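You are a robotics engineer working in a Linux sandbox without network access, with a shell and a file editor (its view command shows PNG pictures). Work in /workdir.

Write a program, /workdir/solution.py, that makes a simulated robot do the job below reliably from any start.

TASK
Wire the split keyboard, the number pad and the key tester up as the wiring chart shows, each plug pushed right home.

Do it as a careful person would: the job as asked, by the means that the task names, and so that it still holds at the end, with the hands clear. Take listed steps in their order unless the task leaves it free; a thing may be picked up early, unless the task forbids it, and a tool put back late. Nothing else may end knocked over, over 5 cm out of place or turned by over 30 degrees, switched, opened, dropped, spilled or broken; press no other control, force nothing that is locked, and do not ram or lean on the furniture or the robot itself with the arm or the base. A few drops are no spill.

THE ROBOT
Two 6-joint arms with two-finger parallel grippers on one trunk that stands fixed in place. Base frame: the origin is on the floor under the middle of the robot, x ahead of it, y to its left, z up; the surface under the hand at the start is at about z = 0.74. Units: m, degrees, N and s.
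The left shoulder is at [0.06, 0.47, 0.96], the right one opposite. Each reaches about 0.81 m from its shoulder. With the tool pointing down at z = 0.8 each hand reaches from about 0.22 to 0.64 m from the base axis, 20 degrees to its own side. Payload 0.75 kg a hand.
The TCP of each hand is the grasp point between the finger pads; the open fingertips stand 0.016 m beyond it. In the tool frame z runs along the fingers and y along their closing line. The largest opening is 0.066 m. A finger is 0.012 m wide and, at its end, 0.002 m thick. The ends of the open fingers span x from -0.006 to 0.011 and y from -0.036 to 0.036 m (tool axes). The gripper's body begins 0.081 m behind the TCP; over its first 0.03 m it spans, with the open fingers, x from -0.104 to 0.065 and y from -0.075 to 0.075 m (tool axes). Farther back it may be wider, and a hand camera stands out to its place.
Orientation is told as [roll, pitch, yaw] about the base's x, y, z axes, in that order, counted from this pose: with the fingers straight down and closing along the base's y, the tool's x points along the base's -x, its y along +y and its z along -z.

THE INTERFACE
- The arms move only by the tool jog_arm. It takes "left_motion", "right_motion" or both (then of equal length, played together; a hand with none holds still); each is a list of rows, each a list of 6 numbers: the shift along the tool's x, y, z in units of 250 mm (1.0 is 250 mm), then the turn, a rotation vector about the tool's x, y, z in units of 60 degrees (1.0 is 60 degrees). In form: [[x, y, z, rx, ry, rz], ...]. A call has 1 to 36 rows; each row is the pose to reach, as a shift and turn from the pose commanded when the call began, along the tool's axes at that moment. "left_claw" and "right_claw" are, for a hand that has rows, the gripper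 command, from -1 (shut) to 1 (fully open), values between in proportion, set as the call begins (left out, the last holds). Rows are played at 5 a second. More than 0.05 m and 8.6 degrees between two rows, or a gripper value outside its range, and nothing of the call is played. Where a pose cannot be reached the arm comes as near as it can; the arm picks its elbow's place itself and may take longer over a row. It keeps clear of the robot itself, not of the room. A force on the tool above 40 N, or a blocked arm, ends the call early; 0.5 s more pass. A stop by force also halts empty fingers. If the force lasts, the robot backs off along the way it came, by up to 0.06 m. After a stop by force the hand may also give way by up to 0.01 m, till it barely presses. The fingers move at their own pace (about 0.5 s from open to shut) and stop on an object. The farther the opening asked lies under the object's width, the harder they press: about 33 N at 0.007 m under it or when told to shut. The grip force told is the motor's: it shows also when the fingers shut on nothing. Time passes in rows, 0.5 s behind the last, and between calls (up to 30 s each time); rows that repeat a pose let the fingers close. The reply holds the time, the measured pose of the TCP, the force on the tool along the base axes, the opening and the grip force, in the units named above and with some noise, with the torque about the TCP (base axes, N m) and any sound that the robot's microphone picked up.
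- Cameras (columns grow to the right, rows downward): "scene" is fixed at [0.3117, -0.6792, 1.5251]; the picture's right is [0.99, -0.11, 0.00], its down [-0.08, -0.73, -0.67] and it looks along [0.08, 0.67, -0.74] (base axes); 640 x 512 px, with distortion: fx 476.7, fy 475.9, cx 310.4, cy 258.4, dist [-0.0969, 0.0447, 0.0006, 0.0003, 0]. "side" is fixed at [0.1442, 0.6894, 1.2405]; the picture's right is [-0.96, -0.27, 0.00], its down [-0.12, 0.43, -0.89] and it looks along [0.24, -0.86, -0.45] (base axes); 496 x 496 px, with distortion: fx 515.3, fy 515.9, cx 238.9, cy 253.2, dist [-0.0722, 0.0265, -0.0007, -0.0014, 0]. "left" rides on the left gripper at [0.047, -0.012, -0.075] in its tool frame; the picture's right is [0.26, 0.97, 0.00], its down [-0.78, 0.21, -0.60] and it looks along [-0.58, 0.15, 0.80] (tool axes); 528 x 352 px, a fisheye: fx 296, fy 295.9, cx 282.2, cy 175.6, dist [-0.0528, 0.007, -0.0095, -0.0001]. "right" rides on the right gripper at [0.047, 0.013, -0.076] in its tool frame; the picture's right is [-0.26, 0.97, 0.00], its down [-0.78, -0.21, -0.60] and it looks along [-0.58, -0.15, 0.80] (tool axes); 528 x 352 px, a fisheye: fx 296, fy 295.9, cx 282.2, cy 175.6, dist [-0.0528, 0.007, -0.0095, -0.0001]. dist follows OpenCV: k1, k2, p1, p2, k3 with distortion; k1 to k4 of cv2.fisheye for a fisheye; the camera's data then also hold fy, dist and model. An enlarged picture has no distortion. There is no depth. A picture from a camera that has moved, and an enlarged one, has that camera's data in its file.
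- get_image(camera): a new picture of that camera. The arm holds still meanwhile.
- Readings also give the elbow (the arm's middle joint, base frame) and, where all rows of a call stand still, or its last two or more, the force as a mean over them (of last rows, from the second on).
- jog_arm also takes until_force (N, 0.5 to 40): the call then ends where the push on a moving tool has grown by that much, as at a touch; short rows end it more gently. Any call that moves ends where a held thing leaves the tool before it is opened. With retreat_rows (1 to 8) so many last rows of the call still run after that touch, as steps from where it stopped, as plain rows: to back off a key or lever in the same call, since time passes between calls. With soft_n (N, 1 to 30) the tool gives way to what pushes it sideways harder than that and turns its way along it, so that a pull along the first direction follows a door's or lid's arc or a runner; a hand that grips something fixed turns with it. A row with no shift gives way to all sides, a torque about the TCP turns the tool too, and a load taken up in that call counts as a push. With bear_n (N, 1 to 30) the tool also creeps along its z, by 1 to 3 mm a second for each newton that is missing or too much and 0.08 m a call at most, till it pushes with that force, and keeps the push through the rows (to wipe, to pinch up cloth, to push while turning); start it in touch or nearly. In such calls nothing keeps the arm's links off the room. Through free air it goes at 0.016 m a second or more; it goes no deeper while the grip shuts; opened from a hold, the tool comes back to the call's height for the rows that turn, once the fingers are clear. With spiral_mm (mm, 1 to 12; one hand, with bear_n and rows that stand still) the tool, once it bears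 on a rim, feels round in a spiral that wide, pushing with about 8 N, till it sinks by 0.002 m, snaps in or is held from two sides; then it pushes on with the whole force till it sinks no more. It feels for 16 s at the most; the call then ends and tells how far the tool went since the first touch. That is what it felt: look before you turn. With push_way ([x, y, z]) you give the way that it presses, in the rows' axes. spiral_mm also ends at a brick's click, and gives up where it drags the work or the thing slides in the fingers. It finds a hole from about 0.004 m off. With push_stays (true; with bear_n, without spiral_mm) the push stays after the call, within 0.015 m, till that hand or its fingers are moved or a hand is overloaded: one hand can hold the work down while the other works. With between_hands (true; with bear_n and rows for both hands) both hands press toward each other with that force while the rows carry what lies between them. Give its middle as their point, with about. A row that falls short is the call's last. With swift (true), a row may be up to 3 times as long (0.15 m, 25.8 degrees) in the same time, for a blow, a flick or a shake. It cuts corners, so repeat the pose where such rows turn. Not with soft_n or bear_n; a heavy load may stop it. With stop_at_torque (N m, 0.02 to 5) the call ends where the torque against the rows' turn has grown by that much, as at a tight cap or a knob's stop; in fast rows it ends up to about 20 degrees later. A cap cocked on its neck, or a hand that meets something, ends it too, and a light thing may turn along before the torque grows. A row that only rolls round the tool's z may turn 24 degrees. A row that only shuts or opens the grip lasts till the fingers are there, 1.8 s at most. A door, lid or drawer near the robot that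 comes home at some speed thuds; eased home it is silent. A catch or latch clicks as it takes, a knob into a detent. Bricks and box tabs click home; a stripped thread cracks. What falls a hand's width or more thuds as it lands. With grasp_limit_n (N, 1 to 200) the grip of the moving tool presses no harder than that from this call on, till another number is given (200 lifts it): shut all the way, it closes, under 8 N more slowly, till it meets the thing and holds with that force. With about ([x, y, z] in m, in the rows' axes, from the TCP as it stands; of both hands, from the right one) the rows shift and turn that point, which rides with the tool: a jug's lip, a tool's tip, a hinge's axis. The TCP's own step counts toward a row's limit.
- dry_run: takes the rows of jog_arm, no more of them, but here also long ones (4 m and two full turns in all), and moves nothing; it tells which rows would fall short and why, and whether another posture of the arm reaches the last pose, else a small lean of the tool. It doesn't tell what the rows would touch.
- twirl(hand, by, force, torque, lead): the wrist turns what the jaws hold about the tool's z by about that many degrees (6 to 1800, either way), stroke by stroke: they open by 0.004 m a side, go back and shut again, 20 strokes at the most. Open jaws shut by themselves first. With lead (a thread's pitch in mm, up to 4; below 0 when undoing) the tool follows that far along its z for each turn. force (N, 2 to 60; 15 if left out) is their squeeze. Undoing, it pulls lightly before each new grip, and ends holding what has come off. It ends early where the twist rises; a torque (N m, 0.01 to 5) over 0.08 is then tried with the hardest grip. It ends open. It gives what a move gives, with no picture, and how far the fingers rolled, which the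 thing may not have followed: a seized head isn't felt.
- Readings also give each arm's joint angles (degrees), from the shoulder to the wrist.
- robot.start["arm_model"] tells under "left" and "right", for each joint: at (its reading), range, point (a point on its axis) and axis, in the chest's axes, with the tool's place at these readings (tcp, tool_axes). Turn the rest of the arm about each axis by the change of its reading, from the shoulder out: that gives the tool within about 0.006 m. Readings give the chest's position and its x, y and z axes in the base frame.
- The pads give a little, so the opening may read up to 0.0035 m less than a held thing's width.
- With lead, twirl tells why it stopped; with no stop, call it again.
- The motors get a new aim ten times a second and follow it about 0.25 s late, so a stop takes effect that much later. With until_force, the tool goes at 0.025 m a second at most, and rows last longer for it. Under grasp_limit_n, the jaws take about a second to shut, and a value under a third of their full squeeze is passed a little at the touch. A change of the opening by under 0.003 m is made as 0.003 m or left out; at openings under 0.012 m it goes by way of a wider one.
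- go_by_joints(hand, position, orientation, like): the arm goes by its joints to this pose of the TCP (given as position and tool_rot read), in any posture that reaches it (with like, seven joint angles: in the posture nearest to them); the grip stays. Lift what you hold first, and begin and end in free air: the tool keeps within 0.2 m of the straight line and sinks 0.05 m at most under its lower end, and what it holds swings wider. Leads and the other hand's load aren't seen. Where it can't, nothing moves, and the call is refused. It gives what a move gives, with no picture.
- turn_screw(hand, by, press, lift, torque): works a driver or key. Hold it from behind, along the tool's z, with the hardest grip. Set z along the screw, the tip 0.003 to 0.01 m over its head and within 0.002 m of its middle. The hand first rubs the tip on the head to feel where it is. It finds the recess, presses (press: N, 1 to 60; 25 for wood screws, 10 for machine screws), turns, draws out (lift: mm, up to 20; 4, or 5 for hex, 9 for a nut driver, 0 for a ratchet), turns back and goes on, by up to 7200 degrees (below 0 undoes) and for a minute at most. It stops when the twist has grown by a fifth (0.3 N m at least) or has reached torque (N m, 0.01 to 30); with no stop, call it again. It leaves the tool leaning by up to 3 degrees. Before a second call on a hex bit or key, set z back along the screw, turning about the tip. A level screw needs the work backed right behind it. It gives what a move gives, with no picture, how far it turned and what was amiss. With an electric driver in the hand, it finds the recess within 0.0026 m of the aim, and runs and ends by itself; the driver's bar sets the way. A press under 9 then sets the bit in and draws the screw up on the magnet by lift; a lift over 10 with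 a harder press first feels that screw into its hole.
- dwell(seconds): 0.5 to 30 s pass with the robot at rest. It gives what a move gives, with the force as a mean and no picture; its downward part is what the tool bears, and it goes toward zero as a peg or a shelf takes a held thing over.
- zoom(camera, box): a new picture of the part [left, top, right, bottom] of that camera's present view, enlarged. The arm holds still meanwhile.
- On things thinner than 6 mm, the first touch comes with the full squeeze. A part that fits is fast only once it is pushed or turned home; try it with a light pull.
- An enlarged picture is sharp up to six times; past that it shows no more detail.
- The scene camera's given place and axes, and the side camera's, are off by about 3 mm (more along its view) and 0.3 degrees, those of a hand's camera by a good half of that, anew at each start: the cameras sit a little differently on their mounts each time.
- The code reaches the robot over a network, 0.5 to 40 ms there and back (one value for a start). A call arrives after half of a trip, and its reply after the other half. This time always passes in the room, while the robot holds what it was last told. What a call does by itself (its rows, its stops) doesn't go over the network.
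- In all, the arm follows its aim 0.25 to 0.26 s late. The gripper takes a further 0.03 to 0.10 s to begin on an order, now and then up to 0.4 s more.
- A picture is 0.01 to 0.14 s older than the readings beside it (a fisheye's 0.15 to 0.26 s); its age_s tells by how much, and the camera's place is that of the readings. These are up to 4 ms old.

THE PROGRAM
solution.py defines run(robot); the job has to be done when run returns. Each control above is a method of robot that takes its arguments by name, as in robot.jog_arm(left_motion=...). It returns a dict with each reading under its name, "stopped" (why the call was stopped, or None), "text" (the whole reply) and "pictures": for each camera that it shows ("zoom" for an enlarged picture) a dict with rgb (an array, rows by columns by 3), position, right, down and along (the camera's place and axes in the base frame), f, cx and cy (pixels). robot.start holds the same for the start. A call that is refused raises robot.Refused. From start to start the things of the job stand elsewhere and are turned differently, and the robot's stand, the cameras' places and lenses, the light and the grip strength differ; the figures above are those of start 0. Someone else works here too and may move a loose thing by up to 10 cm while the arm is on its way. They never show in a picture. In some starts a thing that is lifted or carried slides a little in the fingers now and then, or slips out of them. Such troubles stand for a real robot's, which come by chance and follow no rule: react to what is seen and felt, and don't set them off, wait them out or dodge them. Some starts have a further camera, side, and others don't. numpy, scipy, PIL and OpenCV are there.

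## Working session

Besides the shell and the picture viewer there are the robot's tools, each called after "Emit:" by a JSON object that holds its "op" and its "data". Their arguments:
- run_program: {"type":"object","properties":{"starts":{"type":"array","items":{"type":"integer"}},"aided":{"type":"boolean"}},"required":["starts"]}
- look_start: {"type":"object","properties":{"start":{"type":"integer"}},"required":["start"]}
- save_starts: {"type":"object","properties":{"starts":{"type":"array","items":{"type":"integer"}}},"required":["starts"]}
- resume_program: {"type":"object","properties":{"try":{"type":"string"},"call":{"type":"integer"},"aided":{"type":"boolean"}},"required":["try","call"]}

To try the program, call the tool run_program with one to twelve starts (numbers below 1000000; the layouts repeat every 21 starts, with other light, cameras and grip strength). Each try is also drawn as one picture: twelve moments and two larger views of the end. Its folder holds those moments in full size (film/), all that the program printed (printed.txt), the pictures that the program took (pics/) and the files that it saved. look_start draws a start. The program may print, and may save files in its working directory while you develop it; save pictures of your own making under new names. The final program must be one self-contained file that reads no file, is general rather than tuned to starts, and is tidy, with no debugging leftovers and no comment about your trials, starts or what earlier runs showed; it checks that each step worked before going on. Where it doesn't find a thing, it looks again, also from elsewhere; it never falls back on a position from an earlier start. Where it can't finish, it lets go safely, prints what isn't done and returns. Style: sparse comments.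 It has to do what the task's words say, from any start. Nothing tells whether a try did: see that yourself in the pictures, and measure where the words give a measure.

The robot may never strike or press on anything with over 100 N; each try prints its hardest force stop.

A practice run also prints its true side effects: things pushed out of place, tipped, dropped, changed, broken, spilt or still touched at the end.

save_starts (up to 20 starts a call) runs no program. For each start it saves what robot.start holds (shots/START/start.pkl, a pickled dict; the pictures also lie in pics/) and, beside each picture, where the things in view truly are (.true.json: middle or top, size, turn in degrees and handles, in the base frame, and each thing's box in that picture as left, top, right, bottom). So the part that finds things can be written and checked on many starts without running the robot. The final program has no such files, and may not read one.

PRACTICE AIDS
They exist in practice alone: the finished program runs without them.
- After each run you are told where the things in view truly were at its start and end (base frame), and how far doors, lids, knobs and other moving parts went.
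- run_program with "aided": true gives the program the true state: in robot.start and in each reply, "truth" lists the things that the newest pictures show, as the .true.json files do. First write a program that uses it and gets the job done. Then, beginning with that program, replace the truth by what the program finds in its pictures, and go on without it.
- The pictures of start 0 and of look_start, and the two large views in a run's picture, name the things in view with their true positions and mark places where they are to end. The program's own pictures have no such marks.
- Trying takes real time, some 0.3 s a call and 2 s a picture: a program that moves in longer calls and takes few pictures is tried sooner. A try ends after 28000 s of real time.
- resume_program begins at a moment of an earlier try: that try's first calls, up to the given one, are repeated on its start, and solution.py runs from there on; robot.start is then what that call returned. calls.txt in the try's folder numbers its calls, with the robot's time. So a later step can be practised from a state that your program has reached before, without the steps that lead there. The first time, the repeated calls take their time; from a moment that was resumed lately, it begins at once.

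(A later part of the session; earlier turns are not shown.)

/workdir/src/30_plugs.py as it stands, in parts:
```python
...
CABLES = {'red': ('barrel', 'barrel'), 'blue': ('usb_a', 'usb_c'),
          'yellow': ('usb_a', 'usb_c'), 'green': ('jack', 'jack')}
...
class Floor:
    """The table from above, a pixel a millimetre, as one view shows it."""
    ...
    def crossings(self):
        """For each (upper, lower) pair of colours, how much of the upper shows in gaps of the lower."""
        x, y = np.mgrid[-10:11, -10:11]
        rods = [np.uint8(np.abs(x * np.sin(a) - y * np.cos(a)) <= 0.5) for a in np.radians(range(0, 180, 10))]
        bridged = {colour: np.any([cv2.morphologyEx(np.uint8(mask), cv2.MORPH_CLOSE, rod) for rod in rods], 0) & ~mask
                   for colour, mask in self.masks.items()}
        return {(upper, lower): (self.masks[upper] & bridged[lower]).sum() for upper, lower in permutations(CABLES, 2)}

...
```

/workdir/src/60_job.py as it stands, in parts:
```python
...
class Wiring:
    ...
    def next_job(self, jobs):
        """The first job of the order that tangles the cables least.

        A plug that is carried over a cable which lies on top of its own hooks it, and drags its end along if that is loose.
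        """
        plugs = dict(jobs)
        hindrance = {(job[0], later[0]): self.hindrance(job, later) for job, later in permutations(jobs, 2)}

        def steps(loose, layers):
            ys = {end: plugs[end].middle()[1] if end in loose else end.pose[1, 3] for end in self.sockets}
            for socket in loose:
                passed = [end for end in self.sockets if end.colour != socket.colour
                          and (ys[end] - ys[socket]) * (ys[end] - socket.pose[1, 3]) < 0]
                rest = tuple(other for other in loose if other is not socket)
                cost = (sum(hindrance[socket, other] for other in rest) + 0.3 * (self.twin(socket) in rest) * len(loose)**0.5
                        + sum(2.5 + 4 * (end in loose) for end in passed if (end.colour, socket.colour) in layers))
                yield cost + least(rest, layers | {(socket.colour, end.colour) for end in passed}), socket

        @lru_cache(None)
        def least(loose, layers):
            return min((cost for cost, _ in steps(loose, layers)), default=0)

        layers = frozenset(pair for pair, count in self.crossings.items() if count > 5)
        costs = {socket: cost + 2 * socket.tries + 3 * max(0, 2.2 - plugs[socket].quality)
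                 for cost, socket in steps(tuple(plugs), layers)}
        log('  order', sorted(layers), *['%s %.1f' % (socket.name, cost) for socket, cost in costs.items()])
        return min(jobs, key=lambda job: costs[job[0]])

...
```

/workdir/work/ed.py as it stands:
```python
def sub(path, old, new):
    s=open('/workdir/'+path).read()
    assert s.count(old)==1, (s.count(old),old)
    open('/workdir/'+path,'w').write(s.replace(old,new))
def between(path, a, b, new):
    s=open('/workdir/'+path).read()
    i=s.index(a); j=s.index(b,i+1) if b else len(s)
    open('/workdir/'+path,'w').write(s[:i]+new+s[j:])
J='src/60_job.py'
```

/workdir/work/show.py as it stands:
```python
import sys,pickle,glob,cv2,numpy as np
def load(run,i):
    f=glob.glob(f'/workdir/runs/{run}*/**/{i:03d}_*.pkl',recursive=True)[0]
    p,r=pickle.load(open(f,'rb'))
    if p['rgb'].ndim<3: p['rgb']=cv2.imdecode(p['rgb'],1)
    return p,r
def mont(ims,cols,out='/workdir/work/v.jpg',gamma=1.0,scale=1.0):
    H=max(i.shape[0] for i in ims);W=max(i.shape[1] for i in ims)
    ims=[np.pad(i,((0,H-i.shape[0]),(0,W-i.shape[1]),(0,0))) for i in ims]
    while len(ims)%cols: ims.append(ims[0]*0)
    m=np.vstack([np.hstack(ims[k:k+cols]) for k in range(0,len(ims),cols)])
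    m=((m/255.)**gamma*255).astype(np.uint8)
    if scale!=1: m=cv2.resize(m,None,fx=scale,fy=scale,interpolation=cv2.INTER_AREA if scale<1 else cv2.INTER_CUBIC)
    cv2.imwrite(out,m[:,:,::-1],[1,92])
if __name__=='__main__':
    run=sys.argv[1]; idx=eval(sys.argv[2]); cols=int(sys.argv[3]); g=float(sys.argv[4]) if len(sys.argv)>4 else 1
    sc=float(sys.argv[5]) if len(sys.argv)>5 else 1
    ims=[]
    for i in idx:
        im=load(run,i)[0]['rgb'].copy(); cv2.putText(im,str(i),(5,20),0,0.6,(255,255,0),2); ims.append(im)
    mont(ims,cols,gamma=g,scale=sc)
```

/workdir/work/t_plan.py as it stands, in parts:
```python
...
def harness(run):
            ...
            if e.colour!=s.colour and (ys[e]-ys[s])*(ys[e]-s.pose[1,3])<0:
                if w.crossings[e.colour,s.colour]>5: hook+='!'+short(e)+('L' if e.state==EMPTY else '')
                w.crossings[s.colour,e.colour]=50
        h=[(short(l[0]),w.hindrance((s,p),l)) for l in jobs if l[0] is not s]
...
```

```bash
cd /workdir; sed -n 275,570p src/60_job.py
```

```text
        front, eye = carry(inv(S), [P[:3, 3], view.pose[:3, 3]])
        on_axis = front + (eye - front) * front[2] / (front[2] - eye[2])
        askew = BODIES[socket.kind][1] / 2 * MM * max(0, abs((inv(S) @ P)[1, 0]) - 0.02)
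        log('  check', socket.name, '%.2f %.2f %.2f' % (share, plate, match), front * 1e3, on_axis * 1e3, '%.2f' % (askew * 1e3))
        if plate < 0.6 or match < 0.6 or abs(front[2]) > 4 * MM or abs(on_axis[1]) > 2 * MM:
            return None
        socket.pose = frame(socket.pose[:3, :3], S[:3, 3])
        return askew - on_axis[0]

    # Loose plugs

    def unplugged(self, view, candidates, colour):
        """The candidates but the plugs that are in; the farther off the camera, the more these may seem out of place."""
        for socket in self.having(HOME):
            if socket.colour == colour:
                seat, scale = view.pixels([-13 * MM, 0, 0], socket.pose), view.scale(socket.pose)
                misses = [norm(view.pixels([-13 * MM, 0, 0], T) - seat) / scale for _, T in candidates]
                nearest = min(misses + [18 + 0.1 * view.f[0] / scale])
                candidates = [candidate for candidate, miss in zip(candidates, misses) if miss > max(24, nearest)]
        return candidates

    def plugs_in(self, view, low, high, wanted, leeway, height=TABLE + 5 * MM):
        floor, plugs = Floor(view, low, high, height), []
        for colour, kind in sorted(set(wanted)):
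            for score, T in self.unplugged(view, floor.candidates(colour), colour):
                plugs.append(fit_candidate(view, score, T, (colour, kind), leeway))
        return floor, [plug for plug in plugs if plug]

    def sweep(self):
        """Looks over the table for the plugs that are still loose."""
        wanted = [socket.sort for socket in self.having(EMPTY)]
        known = np.array([plug.middle()[1] for plug in self.loose if plug.sort in wanted] or [0.4])
        front = max(socket.pose[0, 3] for socket in self.sockets)
        rows = sorted(np.arange(0.36, -0.37, -0.18), key=lambda y: np.abs(known - y).min() > 0.11)
        seen, self.clutter, self.crossings = [], [], Counter()
        for y, x, height in [(y, 0.32, 0.26) for y in rows] + [(y, 0.35, 0.19) for y in np.arange(0.45, -0.46, -0.18)]:
            arm = self.arms[int(y < 0)]
            self.travel(arm, frame(tool_axes(5), [x, y + 0.02 * (self.rounds % 3 - 1), TABLE + height]))
            view = self.look(arm, box_points(shift(front, y, TABLE), 250 - front / MM, 0, 115, 0))
            floor, plugs = self.plugs_in(view, (0.21, y - 0.14), (front + 0.008, y + 0.14), wanted,
                                         spread([6, 6, 4], [3, 3, 12]))
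            self.clutter += [(colour, floor.points[mask][::5]) for colour, mask in floor.masks.items()]
            self.crossings |= Counter(floor.crossings())
            for plug, (colour, place) in product(plugs, self.misses):
                plug.quality -= 0.3 * (plug.colour == colour and norm(plug.middle() - place) < 0.025)
            seen += plugs
            self.loose = []
            for plug in sorted(seen, key=lambda plug: -plug.quality):
                same = [other for other in self.loose if other.colour == plug.colour]
                if (sum(other.kind == plug.kind for other in same) < wanted.count(plug.sort)
                        and all(norm(other.middle() - plug.middle()) > 0.018 for other in same)):
                    self.loose.append(plug)
            if sum(plug.quality > 2.05 for plug in self.loose) == len(wanted):
                break

    def refind(self, arm, plug, radius, leeway):
        """Measures a plug anew; gives the view and the plug's pose, or None."""
        middle = plug.middle()
        view = self.look(arm, box_points(shift(*middle), -radius - 8, radius, radius, 0))
        reach = (radius + 30) * MM
        _, plugs = self.plugs_in(view, middle[:2] - reach, middle[:2] + reach, [plug.sort], leeway, middle[2])
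        plugs = [other for other in plugs if other.sharp and norm(other.middle() - middle) < radius * MM
                 and abs(heading(inv(plug.pose) @ other.pose)) < 35]
        if not plugs:
            return None
        plug.pose = max(plugs, key=lambda other: other.quality - 10 * norm(other.middle() - middle)).pose
        return view, plug.pose

    def fumble(self, plug, what):
        """Counts a failed grasp. After one, the plug is taken higher up; after two, it is pulled away by its cord."""
        self.fumbles[plug.sort] += 1
        return Setback(f'the {plug.colour} plug {what}')

    def hover(self, arm, plug, grasp):
        """Brings the open fingers over a plug; gives the far and the near sighting of it."""
        for x, y, z in ((0.008, 0.04, -0.075), (0.015, 0, -0.1), (0.015, -0.03, -0.08)):
            above = level(plug.pose) @ grasp @ shift(x, arm.sign * y, z)
            self.travel(arm, above if arm.strain(above) < np.inf else level(plug.pose) @ grasp @ shift(z=z))
            far = self.refind(arm, plug, 45, spread([6, 6, 8], [4, 4, 12]))
            if far:
                break
        else:
            self.misses.append((plug.colour, plug.middle()))
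            raise self.fumble(plug, 'is not where it was')
        for _ in range(3):
            before = level(plug.pose)
            if not arm.step(shift(z=0.028) @ before @ grasp, [shift(z=0.045) @ before @ grasp], claw=0.044):
                raise self.fumble(plug, 'cannot be reached')
            leeway = spread(6, [5, 5, 12])
            near = self.refind(arm, plug, 24, leeway) or self.refind(arm, plug, 40, leeway)
            if not near:
                raise self.fumble(plug, 'does not show from near by')
            if (np.abs(gap(before, level(plug.pose))) < spread(8, 6)).all():
                break
        return far, near

    def close_on(self, arm, start, goal, opening):
        """Lowers the fingers at start, slides them over the table to goal and shuts them; gives the width held."""
        if not (arm.step(shift(z=0.024) @ start, claw=opening) and arm.anchored):
            raise Setback('the hand did not get over the plug')
        for up in (0.014, 0.006):
            arm.nudge(PAD, carry(start, PAD) + up * UP, learn=up > 0.01)
        way = carry(goal, PAD) - carry(start, PAD)
        for part in np.linspace(0, 1, 2 + int(norm(way) / 0.012)) if norm(way) > MM else ():
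            arm.nudge(PAD, carry(start, PAD) + part * way + 1.5 * MM * UP, learn=False)
        arm.nudge(PAD, carry(goal, PAD), learn=False)
        miss = carry(arm.pose(), PAD) - carry(goal, PAD)
        log('  down', miss * 1e3, np.array(arm.value('contact_force')))
        if miss[2] > 1.2 * MM:
            if arm.value('contact_force')[2] < 4:
                arm.nudge(PAD, carry(goal, PAD) - 0.7 * min(miss[2], 0.004) * UP, learn=False)
                log('  lower', (carry(arm.pose(), PAD) - carry(goal, PAD)) * 1e3, np.array(arm.value('contact_force')))
            arm.step(arm.pose(), force=NO_FORCE, rest=1)
        arm.grip(0)
        log('  grip', '%.1f' % (arm.value('width') * 1e3), arm.value('grip_force'))
        return arm.value('width') + PAD_GIVE

    def grasp(self, arm, plug, pitch, flipped=False):
        """Closes the fingers on a plug. Tells whether they hold it by its sides, and whether a cable lies across it."""
        width = BODIES[plug.kind][1] * MM
        opening = width + 0.009
        strands = find_strands(plug, self.hover(arm, plug, grasp_of(plug.kind, pitch, flipped)))
        roll = angles(plug.pose)[0]
        clearance = -1.0 if abs(roll) > 15 else 4.3 if self.fumbles[plug.sort] % 2 else 1.2
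        grasp = grasp_of(plug.kind, pitch, flipped, clearance * MM)
        offset, caught = landing(grasp, opening, strands)
        log('  strands', len(strands), offset * 1e3, caught, angles(plug.pose))
        if caught > 200 and self.fumbles[plug.sort] in (0, 1, 4, 5):
            self.fumbles[plug.sort] |= 1
            raise self.fumble(plug, 'lies under a cable')
        goal = stance(plug) @ grasp
        floor = carry(plug.pose, body_points(plug.kind))[:, 2].min() + (clearance - 0.5) * MM
        goal = goal @ shift(z=min(0, carry(goal, hand_points(opening))[:, 2].min() - floor))
        start = shift(*level(plug.pose)[:3, 0] * offset) @ goal
        held = self.close_on(arm, goal if self.obstructed(start, opening) else start, goal, opening)
        square = -1.0 < (held - width) / MM < 0.6
        if not square and (abs(roll) < 15 or not 0.007 < held < width + 0.003):
            self.let_go(arm)
            raise self.fumble(plug, 'was not gripped cleanly')
        plug.in_hand = inv(arm.pose()) @ stance(plug)
        plug.in_hand[1, 3] = arm.finger_offset
        if not square:
            # Held on edge: it is to be let go a little above the table, rolled back or, the next time, rolled on.
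            self.on_edge[plug.sort] += 1
            plug.in_hand = plug.in_hand @ inv(frame(euler(38 * np.sign(roll) * (-1)**self.on_edge[plug.sort]), 0.012 * UP))
        return square, offset < -MM

    def lift(self, arm, plug, back):
        """Draws what is held back along the table and raises it."""
        start = shift(*back + 0.004 * UP) @ arm.pose()
        arm.step(shift(-0.008, 0, max(0.016, CARRY_HEIGHT - 0.004 - plug.pose[2, 3])) @ start,
                 [start] if norm(back) else [], force=NO_FORCE, pace=0.015)
        if not arm.anchored:
            arm.anchor(shift(z=0.02) @ arm.reading())

    def pick(self, arm, plug, socket, pitch, flipped=False):
        square, from_under = self.grasp(arm, plug, pitch, flipped)
        self.held, self.fumbles[plug.sort], self.misses = (arm, plug, socket), 0, []
        self.lift(arm, plug, level(plug.pose)[:3, 0] * -0.025 * from_under)
        return square

    def crowding(self, place, colour):
        """How much cable lies about a place; that of the given colour counts less."""
        return sum((0.3 if other == colour else 1) * np.exp(-(((marks - place[:2]) / [0.035, 0.028])**2).sum(1)).sum()
                   for other, marks in self.clutter) / 12

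    def before_row(self, place):
        """Whether a place lies on the table in front of the devices."""
        return place[0] > 0.22 and self.sockets[-1].pose[1, 3] - 0.1 < place[1] < self.sockets[0].pose[1, 3] + 0.02

    def has_slack(self, socket, place, run):
        """Whether the cord, at this run from the socket's plug, can be at a place without pulling at its other end."""
        twin = self.twin(socket)
        return twin.state == EMPTY or norm(carry(twin.pose, [-0.04, 0, 0]) - place) < LENGTHS[socket.colour] - run - 0.05

    def pulls(self, floor, plug, socket):
        """Ways to pull a plug away by its cord, as (cost, frame on the cord, shift), the best first."""
        start, pulls = plug.middle(), []
        runs = floor.runs_from(plug.colour, start)
        for crowd, T in floor.pinches(plug.colour, (runs > 0.04) & (runs < 0.2)):
            run = floor.at(runs, T[:3, 3])
            for length, yaw in product((0.05, 0.08, 0.11), range(70, 291, 22)):
                way = length * euler(yaw=yaw)[:, 0]
                end = T[:3, 3] + way
                if norm(start - end) > run + 0.03 and self.before_row(end) and self.has_slack(socket, end, run):
                    rest = end + run * unit(start - end)
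                    cost = (crowd / 6 + 12 * run + 8 * length + self.crowding(rest, plug.colour)
                            + 80 * max(0, rest[0] + 0.07 - socket.pose[0, 3]) + 8 * abs(rest[1] - socket.pose[1, 3]))
                    pulls.append((cost, T, way))
        return sorted(pulls, key=lambda pull: pull[0])

    def pinch_at(self, arm, T):
        """What it costs to take a cord at T, and the tool's pose for it."""
        turns = [tool_axes(pitch, heading(T) + yaw) for pitch, yaw in product((0, -12, -24), (0, 180))]
        tools = [frame(R, T[:3, 3] - R @ [2.5 * MM, 0, 16 * MM] - MM * UP) for R in turns]
        return min(((self.hold_cost(arm, tool, 0.02) + k / 10, tool) for k, tool in enumerate(tools)), key=lambda way: way[0])

    def plan_pull(self, arm, plug, socket):
        start = plug.middle()
        for aside in np.roll([0, -0.06, 0.06], socket.tries):
            self.travel(arm, frame(tool_axes(5), [0.33, start[1] + aside, TABLE + 0.22]))
            view = self.look(arm, box_points(shift(*start), -200, 20, 140, 0))
            floor = Floor(view, start[:2] - [0.24, 0.2], start[:2] + [0.04, 0.2], TABLE + 3 * MM)
            for cost, T, way in self.pulls(floor, plug, socket)[:90:3]:
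                strain, tool = self.pinch_at(arm, T)
                if strain + arm.strain(shift(*way) @ tool) < 8:
                    log('  pull', '%.1f' % cost, T[:3, 3] * 1e3, heading(T), way * 1e3)
                    return tool, way
        raise Setback(f'the {plug.colour} cord cannot be taken')

    def drag(self, plug, socket):
        """Pulls a plug out of a tight place by its cord."""
        log('DRAG', plug.colour)
        arm = self.arms[int(plug.middle()[1] + 0.03 * (-1)**socket.tries < 0)]
        self.fumbles[plug.sort] += 1
        self.misses.append((plug.colour, plug.middle()))
        tool, way = self.plan_pull(arm, plug, socket)
        for back in (0.08, 0.045):
            place = carry(tool, [0, 0, 0.016])
            self.travel(arm, tool @ shift(z=-back))
            floor = Floor(self.look(arm, box_points(shift(*place), -45, 45, 45, 0)), place[:2] - 0.06, place[:2] + 0.06,
                          TABLE + 3 * MM)
            pinches = list(floor.pinches(plug.colour, norm(floor.points - place[:2], axis=-1) < 0.03))
            if not pinches:
                raise Setback(f'the {plug.colour} cord is not where it was')
            _, tool = self.pinch_at(arm, min(pinches, key=lambda pinch: pinch[0] + norm(pinch[1][:3, 3] - place) / MM)[1])
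        if not 0.002 < self.close_on(arm, tool, tool, 0.02) < 0.006:
            self.let_go(arm)
            raise Setback(f'the {plug.colour} cord was not gripped cleanly')
        start = shift(z=0.012) @ arm.pose()
        arm.step(shift(*way - 0.006 * UP) @ start, [start, shift(*way) @ start], force=NO_FORCE, pace=0.008)
        self.let_go(arm)
        self.fumbles[plug.sort] = self.fumbles[plug.sort] // 4 * 4 + 4

    def sight(self, arm, plug, socket=None, search=7):
        """Measures the plug in the fingers, and the socket through the gap between them."""
        if arm.value('width') < 0.005:
            self.let_go(arm)
            raise Setback(f'the {plug.colour} plug slipped out')
        H = plug.in_hand
        points = box_points(arm.pose() @ H, -34, PINS[plug.kind][0], 8, 5)
        view = self.look(arm, np.vstack([points, box_points(socket.pose, 0, 0, 8, 9)]) if socket else points)
        yaw = 180 * (H[0, 0] > 0)
        flat = frame(FINGERS_DOWN @ euler(0, np.degrees(np.arctan2(H[2, 0], abs(H[0, 0]))), yaw), H[:3, 3])
        pivot = shift(*carry(inv(flat), PAD))
        starts = [view.tool @ flat @ pivot @ frame(euler(0, tilt), [x * MM, 0, z * MM]) @ inv(pivot) for x, z, tilt in SLIPS]
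        P, share = best_fit(view, starts, plug.sort, spread(3, [1, 8, 1]), 2.5)
        log('  hand', (inv(view.tool) @ P)[:3, 3] * 1e3, angles(FINGERS_DOWN @ (inv(view.tool) @ P)[:3, :3]), '%.2f' % share)
        if share < 0.4:
            raise Setback(f'the {plug.colour} plug does not sit in the fingers')
        plug.in_hand = H = inv(view.tool) @ P
        arm.finger_offset = float(np.clip(H[1, 3], -0.003, 0.003))
        if not socket:
            return False
        hide_fingers(view, arm.value('width'), arm.finger_offset, 0.4 * MM)
        for cloud in (body_points(plug.kind), pin_points(plug.kind)):
            view.hide(view.pixels(cloud, P), 0.5 * view.scale(P))
        for score, S in search_face(view, socket.pose, [socket.kind], search, search, (0,), 0.2)[:2]:
            S, share = fit_socket(view, S, socket.kind, spread(2.5, [0.5, 0.3, 1.5]), 1.0)
            log('  sock', (inv(socket.pose) @ S)[:3, 3] * 1e3, '%.2f %.2f' % (score, share), np.array(likeness(view, S, socket.kind)) * 100, 'TIP', carry(inv(S) @ P, [socket.pin, 0, 0]) * 1e3, angles(inv(S) @ P))
            if share > 0.7 and score > 0.6:
                socket.pose = S
                return True
        return False

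    def put_down(self):
        """Lays the held plug on the table, where it can be taken up again, and lets go."""
        arm, plug, socket = self.held
        plug.pose = arm.pose() @ plug.in_hand
        spot = self.free_spot(arm, plug, socket)
        if spot is None:
            spot = shift(0, 0, TABLE + 0.006 - plug.pose[2, 3]) @ shift(-0.03) @ plug.pose
        log('  lay', spot[:3, 3] * 1e3, heading(spot))
        tool = spot @ inv(plug.in_hand)
        arm.step(shift(z=0.003) @ tool, [shift(-0.012, 0, 0.01) @ arm.pose(), shift(z=CARRY_HEIGHT - spot[2, 3]) @ tool],
                 force=NO_FORCE, pace=0.02)
        plug.pose = spot
        self.let_go(arm)

    def let_go(self, arm):
        arm.grip(min(arm.value('width') + 0.011, WIDE_OPEN))
        self.held = None
        arm.step(shift(-0.003, 0, 0.035) @ arm.pose(), force=NO_FORCE, rest=0, pace=0.015)

    # Plugging in

    def tip(self, arm, plug, socket):
        """The pin's tip in the socket's frame."""
        return carry(inv(socket.pose) @ arm.pose() @ plug.in_hand, [socket.pin, 0, 0])

    def tool_for(self, plug, socket, depth):
        return socket.pose @ shift(depth - socket.pin) @ inv(plug.in_hand)

    def check_hold(self, arm, plug, socket):
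        tool = self.tool_for(plug, socket, socket.pin)
        x, _, z = carry(inv(socket.face()) @ tool, hand_points(arm.value('width'))).T
```

```bash
cd /workdir; cat src/30_plugs.py; cat src/50_rig.py
```

```text
# Plugs. Frame: middle of the body's front, x along the pin, z up. Sizes in mm.
BODIES = {'barrel': (26, 11, 11, 2.0), 'usb_a': (26, 16, 9, 1.5), 'usb_c': (26, 13, 8.3, 1.5), 'jack': (26, 10, 10, 2.0)}
PINS = {'barrel': (9, 5.5, 5.5), 'usb_a': (8, 12, 4.5), 'usb_c': (6, 8.4, 2.6), 'jack': (13, 3.5, 3.5)}
SLEEVE = (9.3, 7.2, 5.0)
CORD = 4.0
CABLES = {'red': ('barrel', 'barrel'), 'blue': ('usb_a', 'usb_c'),
          'yellow': ('usb_a', 'usb_c'), 'green': ('jack', 'jack')}
LENGTHS = {'red': 0.34, 'blue': 0.43, 'yellow': 0.34, 'green': 0.35}
TINTS = {'red': (1, -0.6, -0.4), 'yellow': (0.5, 0.5, -1), 'blue': (-0.4, -0.6, 1), 'green': (-0.5, 1, -0.5)}
CORNERS = np.array([[x, y, z] for x in (-1, 1) for y in (-1, 1) for z in (-1, 1)], float)
BALL = unit(np.array([[x, y, z] for x in range(5) for y in range(5) for z in range(5) if x + y + z == 4], float))


def body_points(kind):
    length, width, height, radius = BODIES[kind]
    inner = np.array([length, width, height]) / 2 - radius
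    return ((CORNERS[:, None] * (inner + radius * BALL)).reshape(-1, 3) - [length / 2, 0, 0]) * MM


def ring(x, diameter):
    a = np.linspace(0, 2 * np.pi, 24, endpoint=False)
    return np.c_[np.full(24, x), np.cos(a) * diameter / 2, np.sin(a) * diameter / 2] * MM


def pin_points(kind):
    if kind in ROUND:
        return np.vstack([ring(0, PINS[kind][1]), ring(PINS[kind][0], PINS[kind][1])])
    return (CORNERS + [1, 0, 0]) * PINS[kind] / 2 * MM


def sleeve_points(kind):
    back = -BODIES[kind][0]
    return np.vstack([ring(back, SLEEVE[1]), ring(back - SLEEVE[0], SLEEVE[2])])


def silhouette(view, T, cloud, spacing=0.7):
    """Evenly spaced points on the outline of a convex cloud, their pixels and outward normals."""
    uv = view.pixels(cloud, T)
    hull = cv2.convexHull(uv.astype(np.float32), returnPoints=False)[:, 0]
    hull = np.r_[hull, hull[0]]
    sides = np.diff(uv[hull], axis=0)
    run = np.r_[0, np.cumsum(norm(sides, axis=1) + 1e-9)]
    at = np.arange(0, run[-1], max(1.0, spacing * view.scale(T)))
    k = np.searchsorted(run, at, 'right') - 1
    part = ((at - run[k]) / (run[k + 1] - run[k]))[:, None]
    points = cloud[hull[k]] * (1 - part) + cloud[hull[k + 1]] * part
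    here = view.pixels(points, T)
    normals = unit(sides[k][:, ::-1] * [1, -1])
    normals *= np.sign(((here - here.mean(0)) * normals).sum(1))[:, None]
    return points, here, normals


def tint(view, colour):
    """How much of this colour each pixel has: the amount, and that as a share of its brightness."""
    if not hasattr(view, 'tints'):
        view.tints, view.light = {}, view.rgb.max(2)
    if colour not in view.tints:
        rgb = view.rgb * getattr(view, 'balance', np.ones(3, np.float32))
        r, g, b = np.moveaxis(cv2.GaussianBlur(rgb, (0, 0), 0.8), -1, 0)
        lead = {'red': r - np.maximum(1.25 * g - 0.25 * b, b), 'yellow': 1.1 * np.minimum(r, g) - 0.1 * np.maximum(r, g) - b,
                'blue': b - np.maximum(r, g), 'green': g - np.maximum(r, b)}[colour]
        view.tints[colour] = rgb @ np.float32(TINTS[colour]), lead / (np.maximum(np.maximum(r, g), b) + 10)
    return view.tints[colour]


def has_colour(view, colour, uv):
    """Which pixels have the colour itself, and not just its glow on something near."""
    purity = tint(view, colour)[1]
    return sample(purity, uv) > max(0.2, 0.5 * np.percentile(purity[::2, ::2], 99.7))


def fit_plug(view, T, colour, kind, leeway, reach=2.0):
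    """Fits the body's outline and the black sleeve's to the picture."""
    amount, purity = tint(view, colour)
    body, sleeve = body_points(kind), sleeve_points(kind)
    cord = np.vstack([ring(x, CORD) for x in -BODIES[kind][0] - SLEEVE[0] - np.array([0, 5])])

    def edges(T, cloud, image, sign, reach, covers, spacing=0.7):
        points, uv, normals = silhouette(view, T, cloud, spacing)
        mask = view.hidden.copy()
        for cover in covers:
            view.hide(view.pixels(cover, T), 0.4 * view.scale(T) + reach / 2, mask)
        seen = view.shows(uv, mask)
        points, uv, normals = points[seen], uv[seen], sign * normals[seen]
        if not seen.any():
            return points, uv, normals, seen[seen]
        offset, fall = find_edges(image, uv, normals, reach)
        return points, uv + normals * offset[:, None], normals, fall > 0.25 * np.percentile(fall, 70)

    def match(T, reach):
        scale = view.scale(T)
        outer = edges(T, body, amount if reach < max(3.1, 0.35 * scale) else purity, 1, reach, [sleeve])
        if len(outer[0]):
            outer[3][:] &= sample(purity, (outer[1] - outer[2] * max(2, 0.7 * scale))[None])[0] > 0.1
        inner = edges(T, sleeve, view.light, -1, reach, [cord])
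        return [np.concatenate(part) for part in zip(outer, inner)]

    reaches = np.maximum(np.array([reach, reach, reach / 2, 0.6, 0.3, 0.3]) * view.scale(T), [4, 4, 3.5, 3.2, 2.5, 2.5])
    return fit_pose(view, T, match, reaches, T, leeway)


def best_fit(view, starts, sort, leeway, reach):
    """The first good fit from these starts, else the best."""
    fits = []
    for T in starts:
        fits.append(fit_plug(view, T, *sort, leeway, reach))
        if fits[-1][1] > 0.72:
            break
    return max(fits, key=lambda fit: fit[1])


def patch(x0, x1, y0, y1, step=2.0):
    xs, ys = (np.linspace(a, b, max(1, int(round((b - a) / step)) + 1)) for a, b in ((x0, x1), (y0, y1)))
    return np.stack(np.meshgrid(xs, ys), -1).reshape(-1, 2)


def grown(mask, radius):
    return cv2.dilate(mask.astype(np.uint8), cv2.getStructuringElement(cv2.MORPH_ELLIPSE, (2 * radius + 1,) * 2)) > 0


class Floor:
    """The table from above, a pixel a millimetre, as one view shows it."""

    def __init__(self, view, low, high, height):
        self.low, self.height = np.array(low, float), height
        x, y = np.meshgrid(np.arange(low[0], high[0], MM), np.arange(low[1], high[1], MM))
        uv = view.pixels(np.stack([x, y, np.full_like(x, height)], -1))
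        self.seen = view.shows(uv)
        self.masks = {colour: has_colour(view, colour, uv) & self.seen for colour in CABLES}
        self.points = np.stack([x, y], -1)
        light = sample(view.rgb.max(2), uv)
        around = cv2.blur(cv2.dilate(light * self.seen, np.ones((21, 21), np.uint8)), (15, 15))
        self.coloured = np.any(list(self.masks.values()), 0)
        self.black = (light < 0.4 * around) & self.seen & ~self.coloured

    def at(self, image, point):
        return sample(image, (point[None, None, :2] - self.low) / MM)[0, 0]

    def candidates(self, colour):
        """Places that look like a plug's body with its sleeve and cable behind it."""
        mask = self.masks[colour]
        own = np.where(mask, 1, np.where(self.coloured | ~self.seen, 0.45, 0)).astype(np.float32)
        black = np.where(self.black, 1, np.where((self.coloured & ~mask) | ~self.seen, 0.4, 0)).astype(np.float32)
        core = cv2.erode(mask.astype(np.uint8), cv2.getStructuringElement(cv2.MORPH_ELLIPSE, (7, 7)))
        spots = np.argwhere(cv2.dilate(core, np.ones((7, 7), np.uint8))[::2, ::2])[:, ::-1] * 2.0
        spots = spots[::1 + len(spots) // 1500]
        if not len(spots):
            return []
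        flank = 11 if CABLES[colour][0] == 'usb_a' else 8.5
        parts = [(own, patch(-11, 11, -4, 4, 2.7), 1.0), (black, patch(-22, -16, -1, 1), 0.6),
                 (own, patch(-31, -26, 0, 0), 0.2), (own, patch(17.5, 20, -4, 4), -0.4),
                 (own, np.vstack([patch(-10, 10, y, y, 4) for y in (-flank, flank)]), -0.4)]
        yaws = np.arange(-180, 180, 6)
        scores = np.array([sum(weight * sample(image, spots[:, None] + local @ euler(yaw=yaw)[:2, :2].T).mean(1)
                               for image, local, weight in parts) for yaw in yaws])
        best, found = scores.max(0), []
        while best.max() > 0.85 and len(found) < 5:
            k = best.argmax()
            middle = frame(euler(yaw=yaws[scores[:, k].argmax()]), np.r_[self.low + spots[k] * MM, self.height])
            found.append((float(best[k]), middle @ shift(13 * MM)))
            best[norm(spots - spots[k], axis=1) < 14] = 0
        return found

    def crossings(self):
        """For each (upper, lower) pair of colours, how much of the upper shows in gaps of the lower."""
        x, y = np.mgrid[-10:11, -10:11]
        rods = [np.uint8(np.abs(x * np.sin(a) - y * np.cos(a)) <= 0.5) for a in np.radians(range(0, 180, 10))]
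        bridged = {colour: np.any([cv2.morphologyEx(np.uint8(mask), cv2.MORPH_CLOSE, rod) for rod in rods], 0) & ~mask
                   for colour, mask in self.masks.items()}
        return {(upper, lower): (self.masks[upper] & bridged[lower]).sum() for upper, lower in permutations(CABLES, 2)}

    def runs_from(self, colour, start):
        """How far each place lies from start along the cord of this colour, which may pass under others."""
        own = self.masks[colour]
        passable = grown(own, 7) | grown(own, 20) & (self.coloured | ~self.seen)
        reached = norm(self.points - start[:2], axis=-1) < 0.015
        runs = np.where(reached, 0, 1).astype(np.float32)
        for run in np.arange(0.02, 0.25, 0.005):
            reached = grown(reached, 5) & passable
            runs[reached & (runs > run)] = run
        return runs

    def pinches(self, colour, where):
        """Straight pieces of a cord in a region, as (how much else lies at the fingers' place, frame along the cord)."""
        own, others = self.points[self.masks[colour]], self.points[self.coloured & ~self.masks[colour]]
        for point in self.points[self.masks[colour] & where][::14]:
            piece = own[norm(own - point, axis=1) < 0.009]
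            variances, axes = np.linalg.eigh(np.cov(piece.T, bias=True))
            if variances[0] < 3.5e-6 and variances[1] > 16e-6:
                beside, mine = (np.abs((marks - piece.mean(0)) @ axes) for marks in (others, own))
                crowd = (beside < 0.016).all(1).sum() + ((mine < 0.015).all(1) & (mine[:, 0] > 0.005)).sum()
                yaw = np.degrees(np.arctan2(*axes[::-1, 1]))
                yield crowd, frame(euler(yaw=(yaw + 90) % 180 - 90), np.r_[piece.mean(0), self.height])


class Plug:
    def __init__(self, colour, kind, pose, quality, sharp=True):
        self.colour, self.kind, self.pose, self.quality, self.sharp = colour, kind, pose, quality, sharp
        self.sort, self.in_hand = (colour, kind), None

    def middle(self):
        return carry(self.pose, [-13 * MM, 0, 0])


def fit_rolled(view, T, sort):
    """Fits a plug that its cable holds tilted or on edge."""
    period = 90 if sort[1] in ROUND else 180
    fits = [fit_plug(view, T @ frame(euler(roll)), *sort, spread(6, [15, 8, 12]), 3)
            for roll in np.array([-0.25, 0.25, 0.5]) * period]
    P, share = max(fits, key=lambda fit: fit[1])
    return P @ frame(euler(-period * round(angles(P)[0] / period))), share


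def fit_candidate(view, score, T, sort, leeway):
    """The plug of this sort at a place on the floor that has scored so; None where it does not fit."""
    nudges = [(0, 0), (-4, 0), (4, 0), (0, -9), (0, 9)][:5 if score > 1.3 else 1]
    starts = [T @ shift(-0.013) @ frame(euler(yaw=yaw), [x * MM, 0, 0]) @ shift(0.013) for x, yaw in nudges]
    P, share = best_fit(view, starts, sort, leeway, 3)
    if share < 0.8 and score > 1.1 and view.scale(T) > 2.5:
        rolled, better = fit_rolled(view, T, sort)
        if better > share + 0.1:
            P, share = rolled, better
    log('  plug', *sort, P[:3, 3] * 1e3, angles(P), '%.2f %.2f' % (score, share)) if share + score > 1.5 else 0
    if share + score > 1.3 and share > 0.2 and norm(P[:2, 3] - T[:2, 3]) < 0.02:
        return Plug(*sort, P, share + score - 8 * abs(P[2, 3] - T[2, 3]), share > 0.35)
    return None


def find_strands(plug, sightings):
    """Points about a plug, in its level frame, where all of the (view, pose) sightings allow another cable."""
    grid = np.stack(np.meshgrid(np.arange(-66, 22, 1.5), np.arange(-15, 15.1, 1.5), np.arange(-3, 27, 1.5)), -1) * MM
    grid = grid.reshape(len(grid), -1, 3)
    strands = np.zeros(grid.shape[:2], bool)
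    for colour in CABLES:
        allowed, shown = True, False
        for view, P in sightings:
            own = view.hidden.copy()
            view.hide(view.pixels(body_points(plug.kind), P), 1.5 * view.scale(P), own)
            uv = view.pixels(grid, level(P))
            hit = has_colour(view, colour, uv)
            allowed &= hit | ~view.shows(uv)
            shown |= hit & view.shows(uv, own if colour == plug.colour else None)
        cord = (grid[..., 0] < -0.031) & (grid[..., 2] < 0.01) & (np.abs(grid[..., 1]) < -0.5 * grid[..., 0] - 0.012)
        strands |= allowed & shown & ~(cord & (colour == plug.colour))
    return grid[strands]


# Corners of a finger's inner face in the tool frame (x, z), and the finger's thickness there, in mm.
FINGER = np.array([[-3, 16.5, 2.5], [8.5, 16.5, 2.5], [-9, -20, 24], [20, -20, 24], [-16, -62, 45], [30, -62, 45]])
FINGER_LEAN = 0.075
HAND = np.array([[x, y, z] for x, z, half in ((-104, -81, 75), (65, -81, 75), (62, -66, 35), (80, -110, 75))
                 for y in (-half, 0, half)]) * MM


def finger_points(side, opening, offset=0.0, margin=0.0):
    x, z, thickness = FINGER.T * MM
    inner = np.c_[x, offset + side * (opening / 2 - margin + FINGER_LEAN * (z.max() - z)), z]
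    cloud = np.vstack([inner, inner + np.outer(side * (thickness + 2 * margin), EYE[1])])
    return (cloud[:, None] + cloud[None]).reshape(-1, 3) / 2


def hand_points(opening):
    return np.vstack([HAND, finger_points(-1, opening), finger_points(1, opening)])


def in_fingers(tool, opening, points, outer=False):
    """Which points lie between the fingers or at their tips; with outer, also those under their backs."""
    x, y, z = carry(inv(tool), points).T / MM
    low, high, thickness = (np.interp(-z, -FINGER[::2, 1], part) for part in (FINGER[::2, 0], FINGER[1::2, 0], FINGER[::2, 2]))
    return (x > low - 2) & (x < high + 2) & (z < 24) & (np.abs(y) < opening / 2 / MM + (thickness + 1 if outer else 3))


def hide_fingers(view, opening, offset, margin):
    view.hidden[:] = 0
    for side in (-1, 1):
        view.hide(view.pixels(finger_points(side, opening, offset, margin), view.tool))


def box_points(T, back, front, half_width, half_height):
    return carry(T, (CORNERS * [(front - back) / 2, half_width, half_height] + [(back + front) / 2, 0, 0]) * MM)


class Rig:
    """The robot with its two arms and their cameras."""

    def __init__(self, robot):
        self.robot, self.reply, self.snaps, self.pops = robot, dict(robot.start), 0, 0
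        self.arms = [Arm(self, side) for side in ('left', 'right')]
        for arm in self.arms:
            arm.wide = wide = View(robot.start['pictures'][arm.side])
            arm.camera, arm.finger_offset = inv(arm.reading()) @ wide.pose, 0.0
            table = np.c_[patch(300, 440, -60, 60, 4) * MM + [0, arm.pose()[1, 3]], np.full(36 * 31, TABLE)]
            white = np.median(sample(wide.rgb, wide.pixels(table)[None])[0], axis=0) + 1
            arm.balance = np.clip(white.mean() / white, 0.75, 1.3).astype(np.float32)

    def call(self, name, **arguments):
        reply = getattr(self.robot, name)(**arguments)
        self.reply = {**self.reply, 'stopped': None, **reply}
        heard = ' '.join(line for line in reply['text'].splitlines() if line.startswith('heard'))
        self.snaps += 'snap' in heard or 'click' in heard
        self.pops += 'pop' in heard
        return reply

    def look(self, arm, points):
        """The hand camera's picture, enlarged to these points."""
        uv = arm.wide.lens(carry(inv(arm.pose() @ arm.camera), points))
        half = int(np.clip(np.ptp(uv, axis=0).max() / 2 + 6, 44, min(arm.wide.size) / 2 - 1))
        middle = np.clip((uv.min(0) + uv.max(0)) / 2, half, arm.wide.size - half).astype(int)
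        box = np.r_[middle - half, middle + half].tolist()
        picture = self.call('zoom', camera=arm.side, box=box)['pictures']['zoom']
        view = View(picture)
        view.tool, view.balance = arm.pose(), arm.balance
        view.pose = view.tool @ arm.camera
        hide_fingers(view, arm.value('width'), arm.finger_offset, 1.2 * MM)
        log('pic', keep(picture, view, self, arm))
        return view
```

```bash
cd /workdir/work; cat lib.py; cat > t_cross.py <<'EOF'
from t_plan import *
import t_plan
floors={}
def grab(run):
    f=f'/workdir/work/floors_{run}.pk'
    if os.path.exists(f): return pickle.load(open(f,'rb'))
    out=[]
    orig=Floor.crossings
    def spy(self):
        out.append((self.low,self.masks,self.seen)); return {}
    Floor.crossings=spy
    harness(run)
    Floor.crossings=orig
    pickle.dump(out,open(f,'wb')); return out
def measure(masks,r,open_=0):
    x, y = np.mgrid[-r:r+1, -r:r+1]
    rods = [np.uint8((np.abs(x * np.sin(a) - y * np.cos(a)) <= 0.5)&(x*x+y*y<=r*r+1)) for a in np.radians(range(0, 180, 10))]
    br={c:np.any([cv2.morphologyEx(np.uint8(m), cv2.MORPH_CLOSE, rod) for rod in rods],0)&~m for c,m in masks.items()}
    return {(u,l):(masks[u]&br[l]).sum() for u,l in permutations(CABLES,2)}
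def pieces(masks):
    # free ends of the lower that touch the upper
    out={}
    for u,l in permutations(CABLES,2):
        m=masks[l]
        out[u,l]=0
    return out
if __name__=='__main__':
  for d in sorted(glob.glob('/workdir/runs/01[89]_*')+glob.glob('/workdir/runs/02[01]_*'),key=lambda d:(int(d.split('start')[1])%21,d)):
    run=d.split('/')[-1]; lay=int(run.split('start')[1])%21
    if not glob.glob(d+'/state_*.st'): continue
    F=grab(run)
    s=''
    for r in (4,5,7):
        C=Counter()
        for low,masks,seen in F: C|=Counter(measure(masks,r))
        s+=' | '+' '.join('%s%s%d'%(a[0],b[0],c) for (a,b),c in sorted(C.items(),key=lambda i:sorted(i[0])) if c>1)
    print(run,'L%d'%lay,s)
EOF
time python3 t_cross.py
```

```text
import glob,sys
sys.path.insert(0,'/workdir/work')
from show import load,mont
for _f in sorted(glob.glob('/workdir/src/[1-9]*.py')): exec(compile(open(_f).read(),_f,'exec'))
np.set_printoptions(precision=4,suppress=True,linewidth=200)
def dots(im,uv,c=(0,255,0),r=1):
    for u in uv.reshape(-1,2):
        if np.abs(u).max()<5000: cv2.circle(im,(int(round(u[0]*16)),int(round(u[1]*16))),int(r*16*0.7),c,-1,cv2.LINE_AA,4)
def drawplug(im,v,T,kind):
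    dots(im,silhouette(v,T,body_points(kind))[1]); dots(im,silhouette(v,T,pin_points(kind))[1],(255,0,255)); dots(im,silhouette(v,T,sleeve_points(kind))[1],(0,255,255))
def log(*a): pass
def view_of(run,i):
    pic,r=load(run,i); v=View(pic); v.pose=r['pose']; v.tool=r['tool']; v.balance=r['balance']; v.r=r; v.pic=pic
    hide_fingers(v,r[r['side']+'_width'],r['offset'],1.2*MM); return v
def outline(im,v):
    cs,_=cv2.findContours(v.hidden,cv2.RETR_LIST,cv2.CHAIN_APPROX_NONE); cv2.drawContours(im,cs,-1,(255,128,0),1)
021_start21 L0  | yr17 | ry3 yr18 | ry14 yr21
018_start1 L1  | ry19 yr2 | ry28 yr2 | ry34 yr3
021_start22 L1  | ry17 yr3 | ry27 yr3 | ry34 yr6
020_start2 L2  |  |  | 
021_start23 L2  | yr6 | yr6 | ry2 yr5
021_start24 L3  | yr20 | yr21 | yr24
018_start4 L4  | by10 ry14 yr3 | by16 ry21 yr2 | by19 yb5 ry27 yr3
021_start25 L4  | by12 ry14 yr2 | by20 yb4 ry22 yr2 | by24 yb4 ry32 yr2
021_start26 L5  | gb11 | gb11 | gb11
021_start27 L6  |  |  | 
021_start28 L7  | br12 by12 | br21 by13 ry3 | br26 by15 ry3 yr10
021_start29 L8  |  |  | 
021_start30 L9  |  |  | 
019_start10 L10  | ry20 yr3 | ry22 yr3 | ry25 yr3
020_start10 L10  | ry25 yr5 | ry26 yr5 | ry27 yr5
019_start11 L11  | yb14 | yb17 | yb23
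019_start12 L12  | ry13 | ry13 | ry15 yr3
019_start13 L13  | bg14 gb8 yr19 | bg14 gb8 yr19 | bg15 gb9 yr20
019_start14 L14  |  |  | 
020_start14 L14  | by13 yb2 | by15 yb3 | by17 yb6
019_start16 L16  | bg12 yr23 | bg12 yr24 | bg14 yr24
020_start17 L17  | ry18 | ry19 | ry21
020_start18 L18  | ry16 | ry17 yr2 | ry18
020_start19 L19  | ry8 yr26 | ry25 yr27 | ry39 yr70
real	0m54.674s
user	0m54.159s
sys	0m0.509s
```

```bash
cd /workdir/work; cat > e.py <<'EOF'
from ed import *
sub('src/30_plugs.py',"""        x, y = np.mgrid[-10:11, -10:11]
        rods = [np.uint8(np.abs(x * np.sin(a) - y * np.cos(a)) <= 0.5) for a in np.radians(range(0, 180, 10))]
""","""        x, y = np.mgrid[-4:5, -4:5]
        rods = [np.uint8((np.abs(x * np.sin(a) - y * np.cos(a)) <= 0.5) & (np.hypot(x, y) < 4.2))
                for a in np.radians(range(0, 180, 10))]
""")
sub(J,"if count > 5)","if count > max(5, self.crossings[pair[::-1]]))")
EOF
python3 e.py; rm cache_*; sed -i 's/if w.crossings\[e.colour,s.colour\]>5:/if w.crossings[e.colour,s.colour]>max(5,w.crossings[s.colour,e.colour]):/; s/w.crossings\[s.colour,e.colour\]=50/w.crossings[s.colour,e.colour]=max(50,w.crossings[e.colour,s.colour]+1)/' t_plan.py; python3 t_plan.py
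```

```text
021_start21 L0 {'yr': 17} rO411,157>243 rW412,58>163 bA371,-21>121 yA424,198>79 yC398,100>-21 bC394,-221>-128
      yC(rW 2.2) rW(rO 1.6) bA yA(rO 3.5) rO bC gm gs cost 10.3 0.1s
018_start1 L1 {'ry': 19, 'yr': 2} rO390,375>335 rW432,283>255 bA442,149>215 yA427,328>172 yC427,229>73 bC345,-5>-17
      yC(bA 1.5) bA bC rW yA!rW rO gm gs cost 6.9 0.1s
021_start22 L1 {'ry': 17, 'yr': 3} rO382,392>344 rW415,304>264 bA437,172>222 yA424,349>180 yC416,251>79 bC341,5>-16
      bA bC yC rW yA!rW rO gm gs cost 5.3 0.1s
020_start2 L2 {} rO367,229>288 rW390,130>209 bA369,14>167 yA383,173>126 yC394,73>34 bC310,-179>-76
      yA(rW 2.5) yC rO rW gm gs bA bC cost 5.1 0.1s
021_start23 L2 {'yr': 6} rO369,228>286 rW391,129>208 bA370,12>166 yA384,171>125 yC395,71>33 bC313,-177>-74
      yA(rW 2.4) yC rO rW gm gs bA bC cost 5.0 0.1s
021_start24 L3 {'yr': 20} rO469,164>247 rW455,63>165 bA443,-19>124 yA413,117>82 yC435,18>-18 bC472,-208>-116
      yA(rW 1.5) yC(bA 2.6) rO rW!yA bA bC gm gs cost 9.7 0.1s
018_start4 L4 {'ry': 14, 'by': 10, 'yr': 3} rO387,232>309 rW471,162>218 bA432,56>176 yA467,185>131 yC450,92>46 bC381,-142>-67
      rO rW(yA 3.5) yA bA(yC 1.4) yC bC gm gs cost 7.6 0.0s
021_start25 L4 {'ry': 14, 'by': 12, 'yr': 2} rO387,217>304 rW468,143>214 bA431,38>172 yA464,166>130 yC451,72>43 bC382,-139>-66
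      rO rW(yA 3.7) yA bA yC bC gm gs cost 7.2 0.0s
021_start26 L5 {'gb': 11} rO442,279>259 rW430,186>180 bA460,-44>137 yA454,121>96 yC441,29>3 bC480,-241>-109
      yA yC bA gm bC!gm gs rO rW cost 5.2 0.0s
021_start27 L6 {} rO452,316>301 rW435,219>207 bA475,-4>165 yA446,175>123 yC453,63>36 bC374,-134>-58
      rO rW yA yC bA bC gm gs cost 2.6 0.0s
021_start28 L7 {'br': 12, 'by': 12} rO376,221>299 rW411,125>224 bA342,122>181 yA416,173>140 yC370,70>45 bC403,-54>-52
      yA(rW 1.3) yC rO rW(bA 2.2) bA bC gm gs cost 6.1 0.0s
021_start29 L8 {} rO408,401>366 rW406,300>280 bA302,77>239 yA360,224>197 yC390,127>88 bC383,-90>-8
      rO rW bA bC yA yC gm gs cost 2.6 0.0s
021_start30 L9 {} rO426,350>353 rW438,249>266 bA398,67>224 yA420,205>181 yC423,102>79 bC336,-91>-11
      rO rW yA bA yC bC gm gs cost 2.7 0.1s
019_start10 L10 {'ry': 20, 'yr': 3} rO367,192>251 rW371,93>163 bA384,-52>121 yA438,94>80 yC434,-7>-9 bC375,-232>-104
      rO rW(yA 1.9) yA yC bA bC gm gs cost 4.5 0.0s
020_start10 L10 {'ry': 25, 'yr': 5} rO364,208>248 rW362,111>168 bA388,-34>125 yA427,113>84 yC433,16>-13 bC373,-242>-105
      rO rW(yA 1.8) yA yC bA bC gm gs cost 4.4 0.0s
019_start11 L11 {'yb': 14} rO406,314>308 rW391,218>235 bA352,132>193 yA408,179>151 yC373,80>61 bC376,-62>-70
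      rO rW yA yC bA!yA bC gm gs cost 5.1 0.1s
019_start12 L12 {'ry': 13} rO426,220>306 rW408,120>226 bA316,31>184 yA443,179>142 yC437,82>53 bC390,-154>-53
      rO yA rW yC bA bC gm gs cost 2.7 0.0s
019_start13 L13 {'yr': 19, 'bg': 14, 'gb': 8} rO405,283>338 rW396,182>259 bA409,59>217 yA468,196>174 yC438,100>86 bC465,-105>-8
      yA yC rO rW bA bC gm gs cost 3.4 0.0s
020_start14 L14 {'by': 13, 'yb': 2} rO420,385>344 rW443,278>262 bA479,174>221 yA484,227>180 yC467,125>83 bC456,-17>-13
      yA(bA 2.7) yC rO rW bA bC gs gm cost 5.3 0.0s
019_start16 L16 {'yr': 23, 'bg': 12} rO433,168>258 rW379,65>176 bA437,-32>134 yA393,137>91 yC404,23>-11 bC403,-225>-105
      yA yC(bA 1.8) rO rW!yA bA bC gm gs cost 6.9 0.0s
020_start17 L17 {'ry': 18} rO361,163>244 rW352,78>164 bA410,-50>122 yA422,139>80 yC429,40>-15 bC388,-235>-109
      rO yA rW yC bA bC gm gs cost 2.7 0.0s
020_start18 L18 {'ry': 16} rO373,151>256 rW323,62>176 bA387,-37>134 yA409,116>91 yC405,14>-14 bC397,-223>-118
      rO yA rW yC bA bC gm gs cost 2.7 0.0s
020_start19 L19 {'ry': 8, 'yr': 26} rO407,253>253 rW441,161>165 bA419,84>122 yA387,210>80 yC354,118>-22 bC418,-100>-127
      gm gs yC bA yA bC rO rW cost 3.7 0.0s
```

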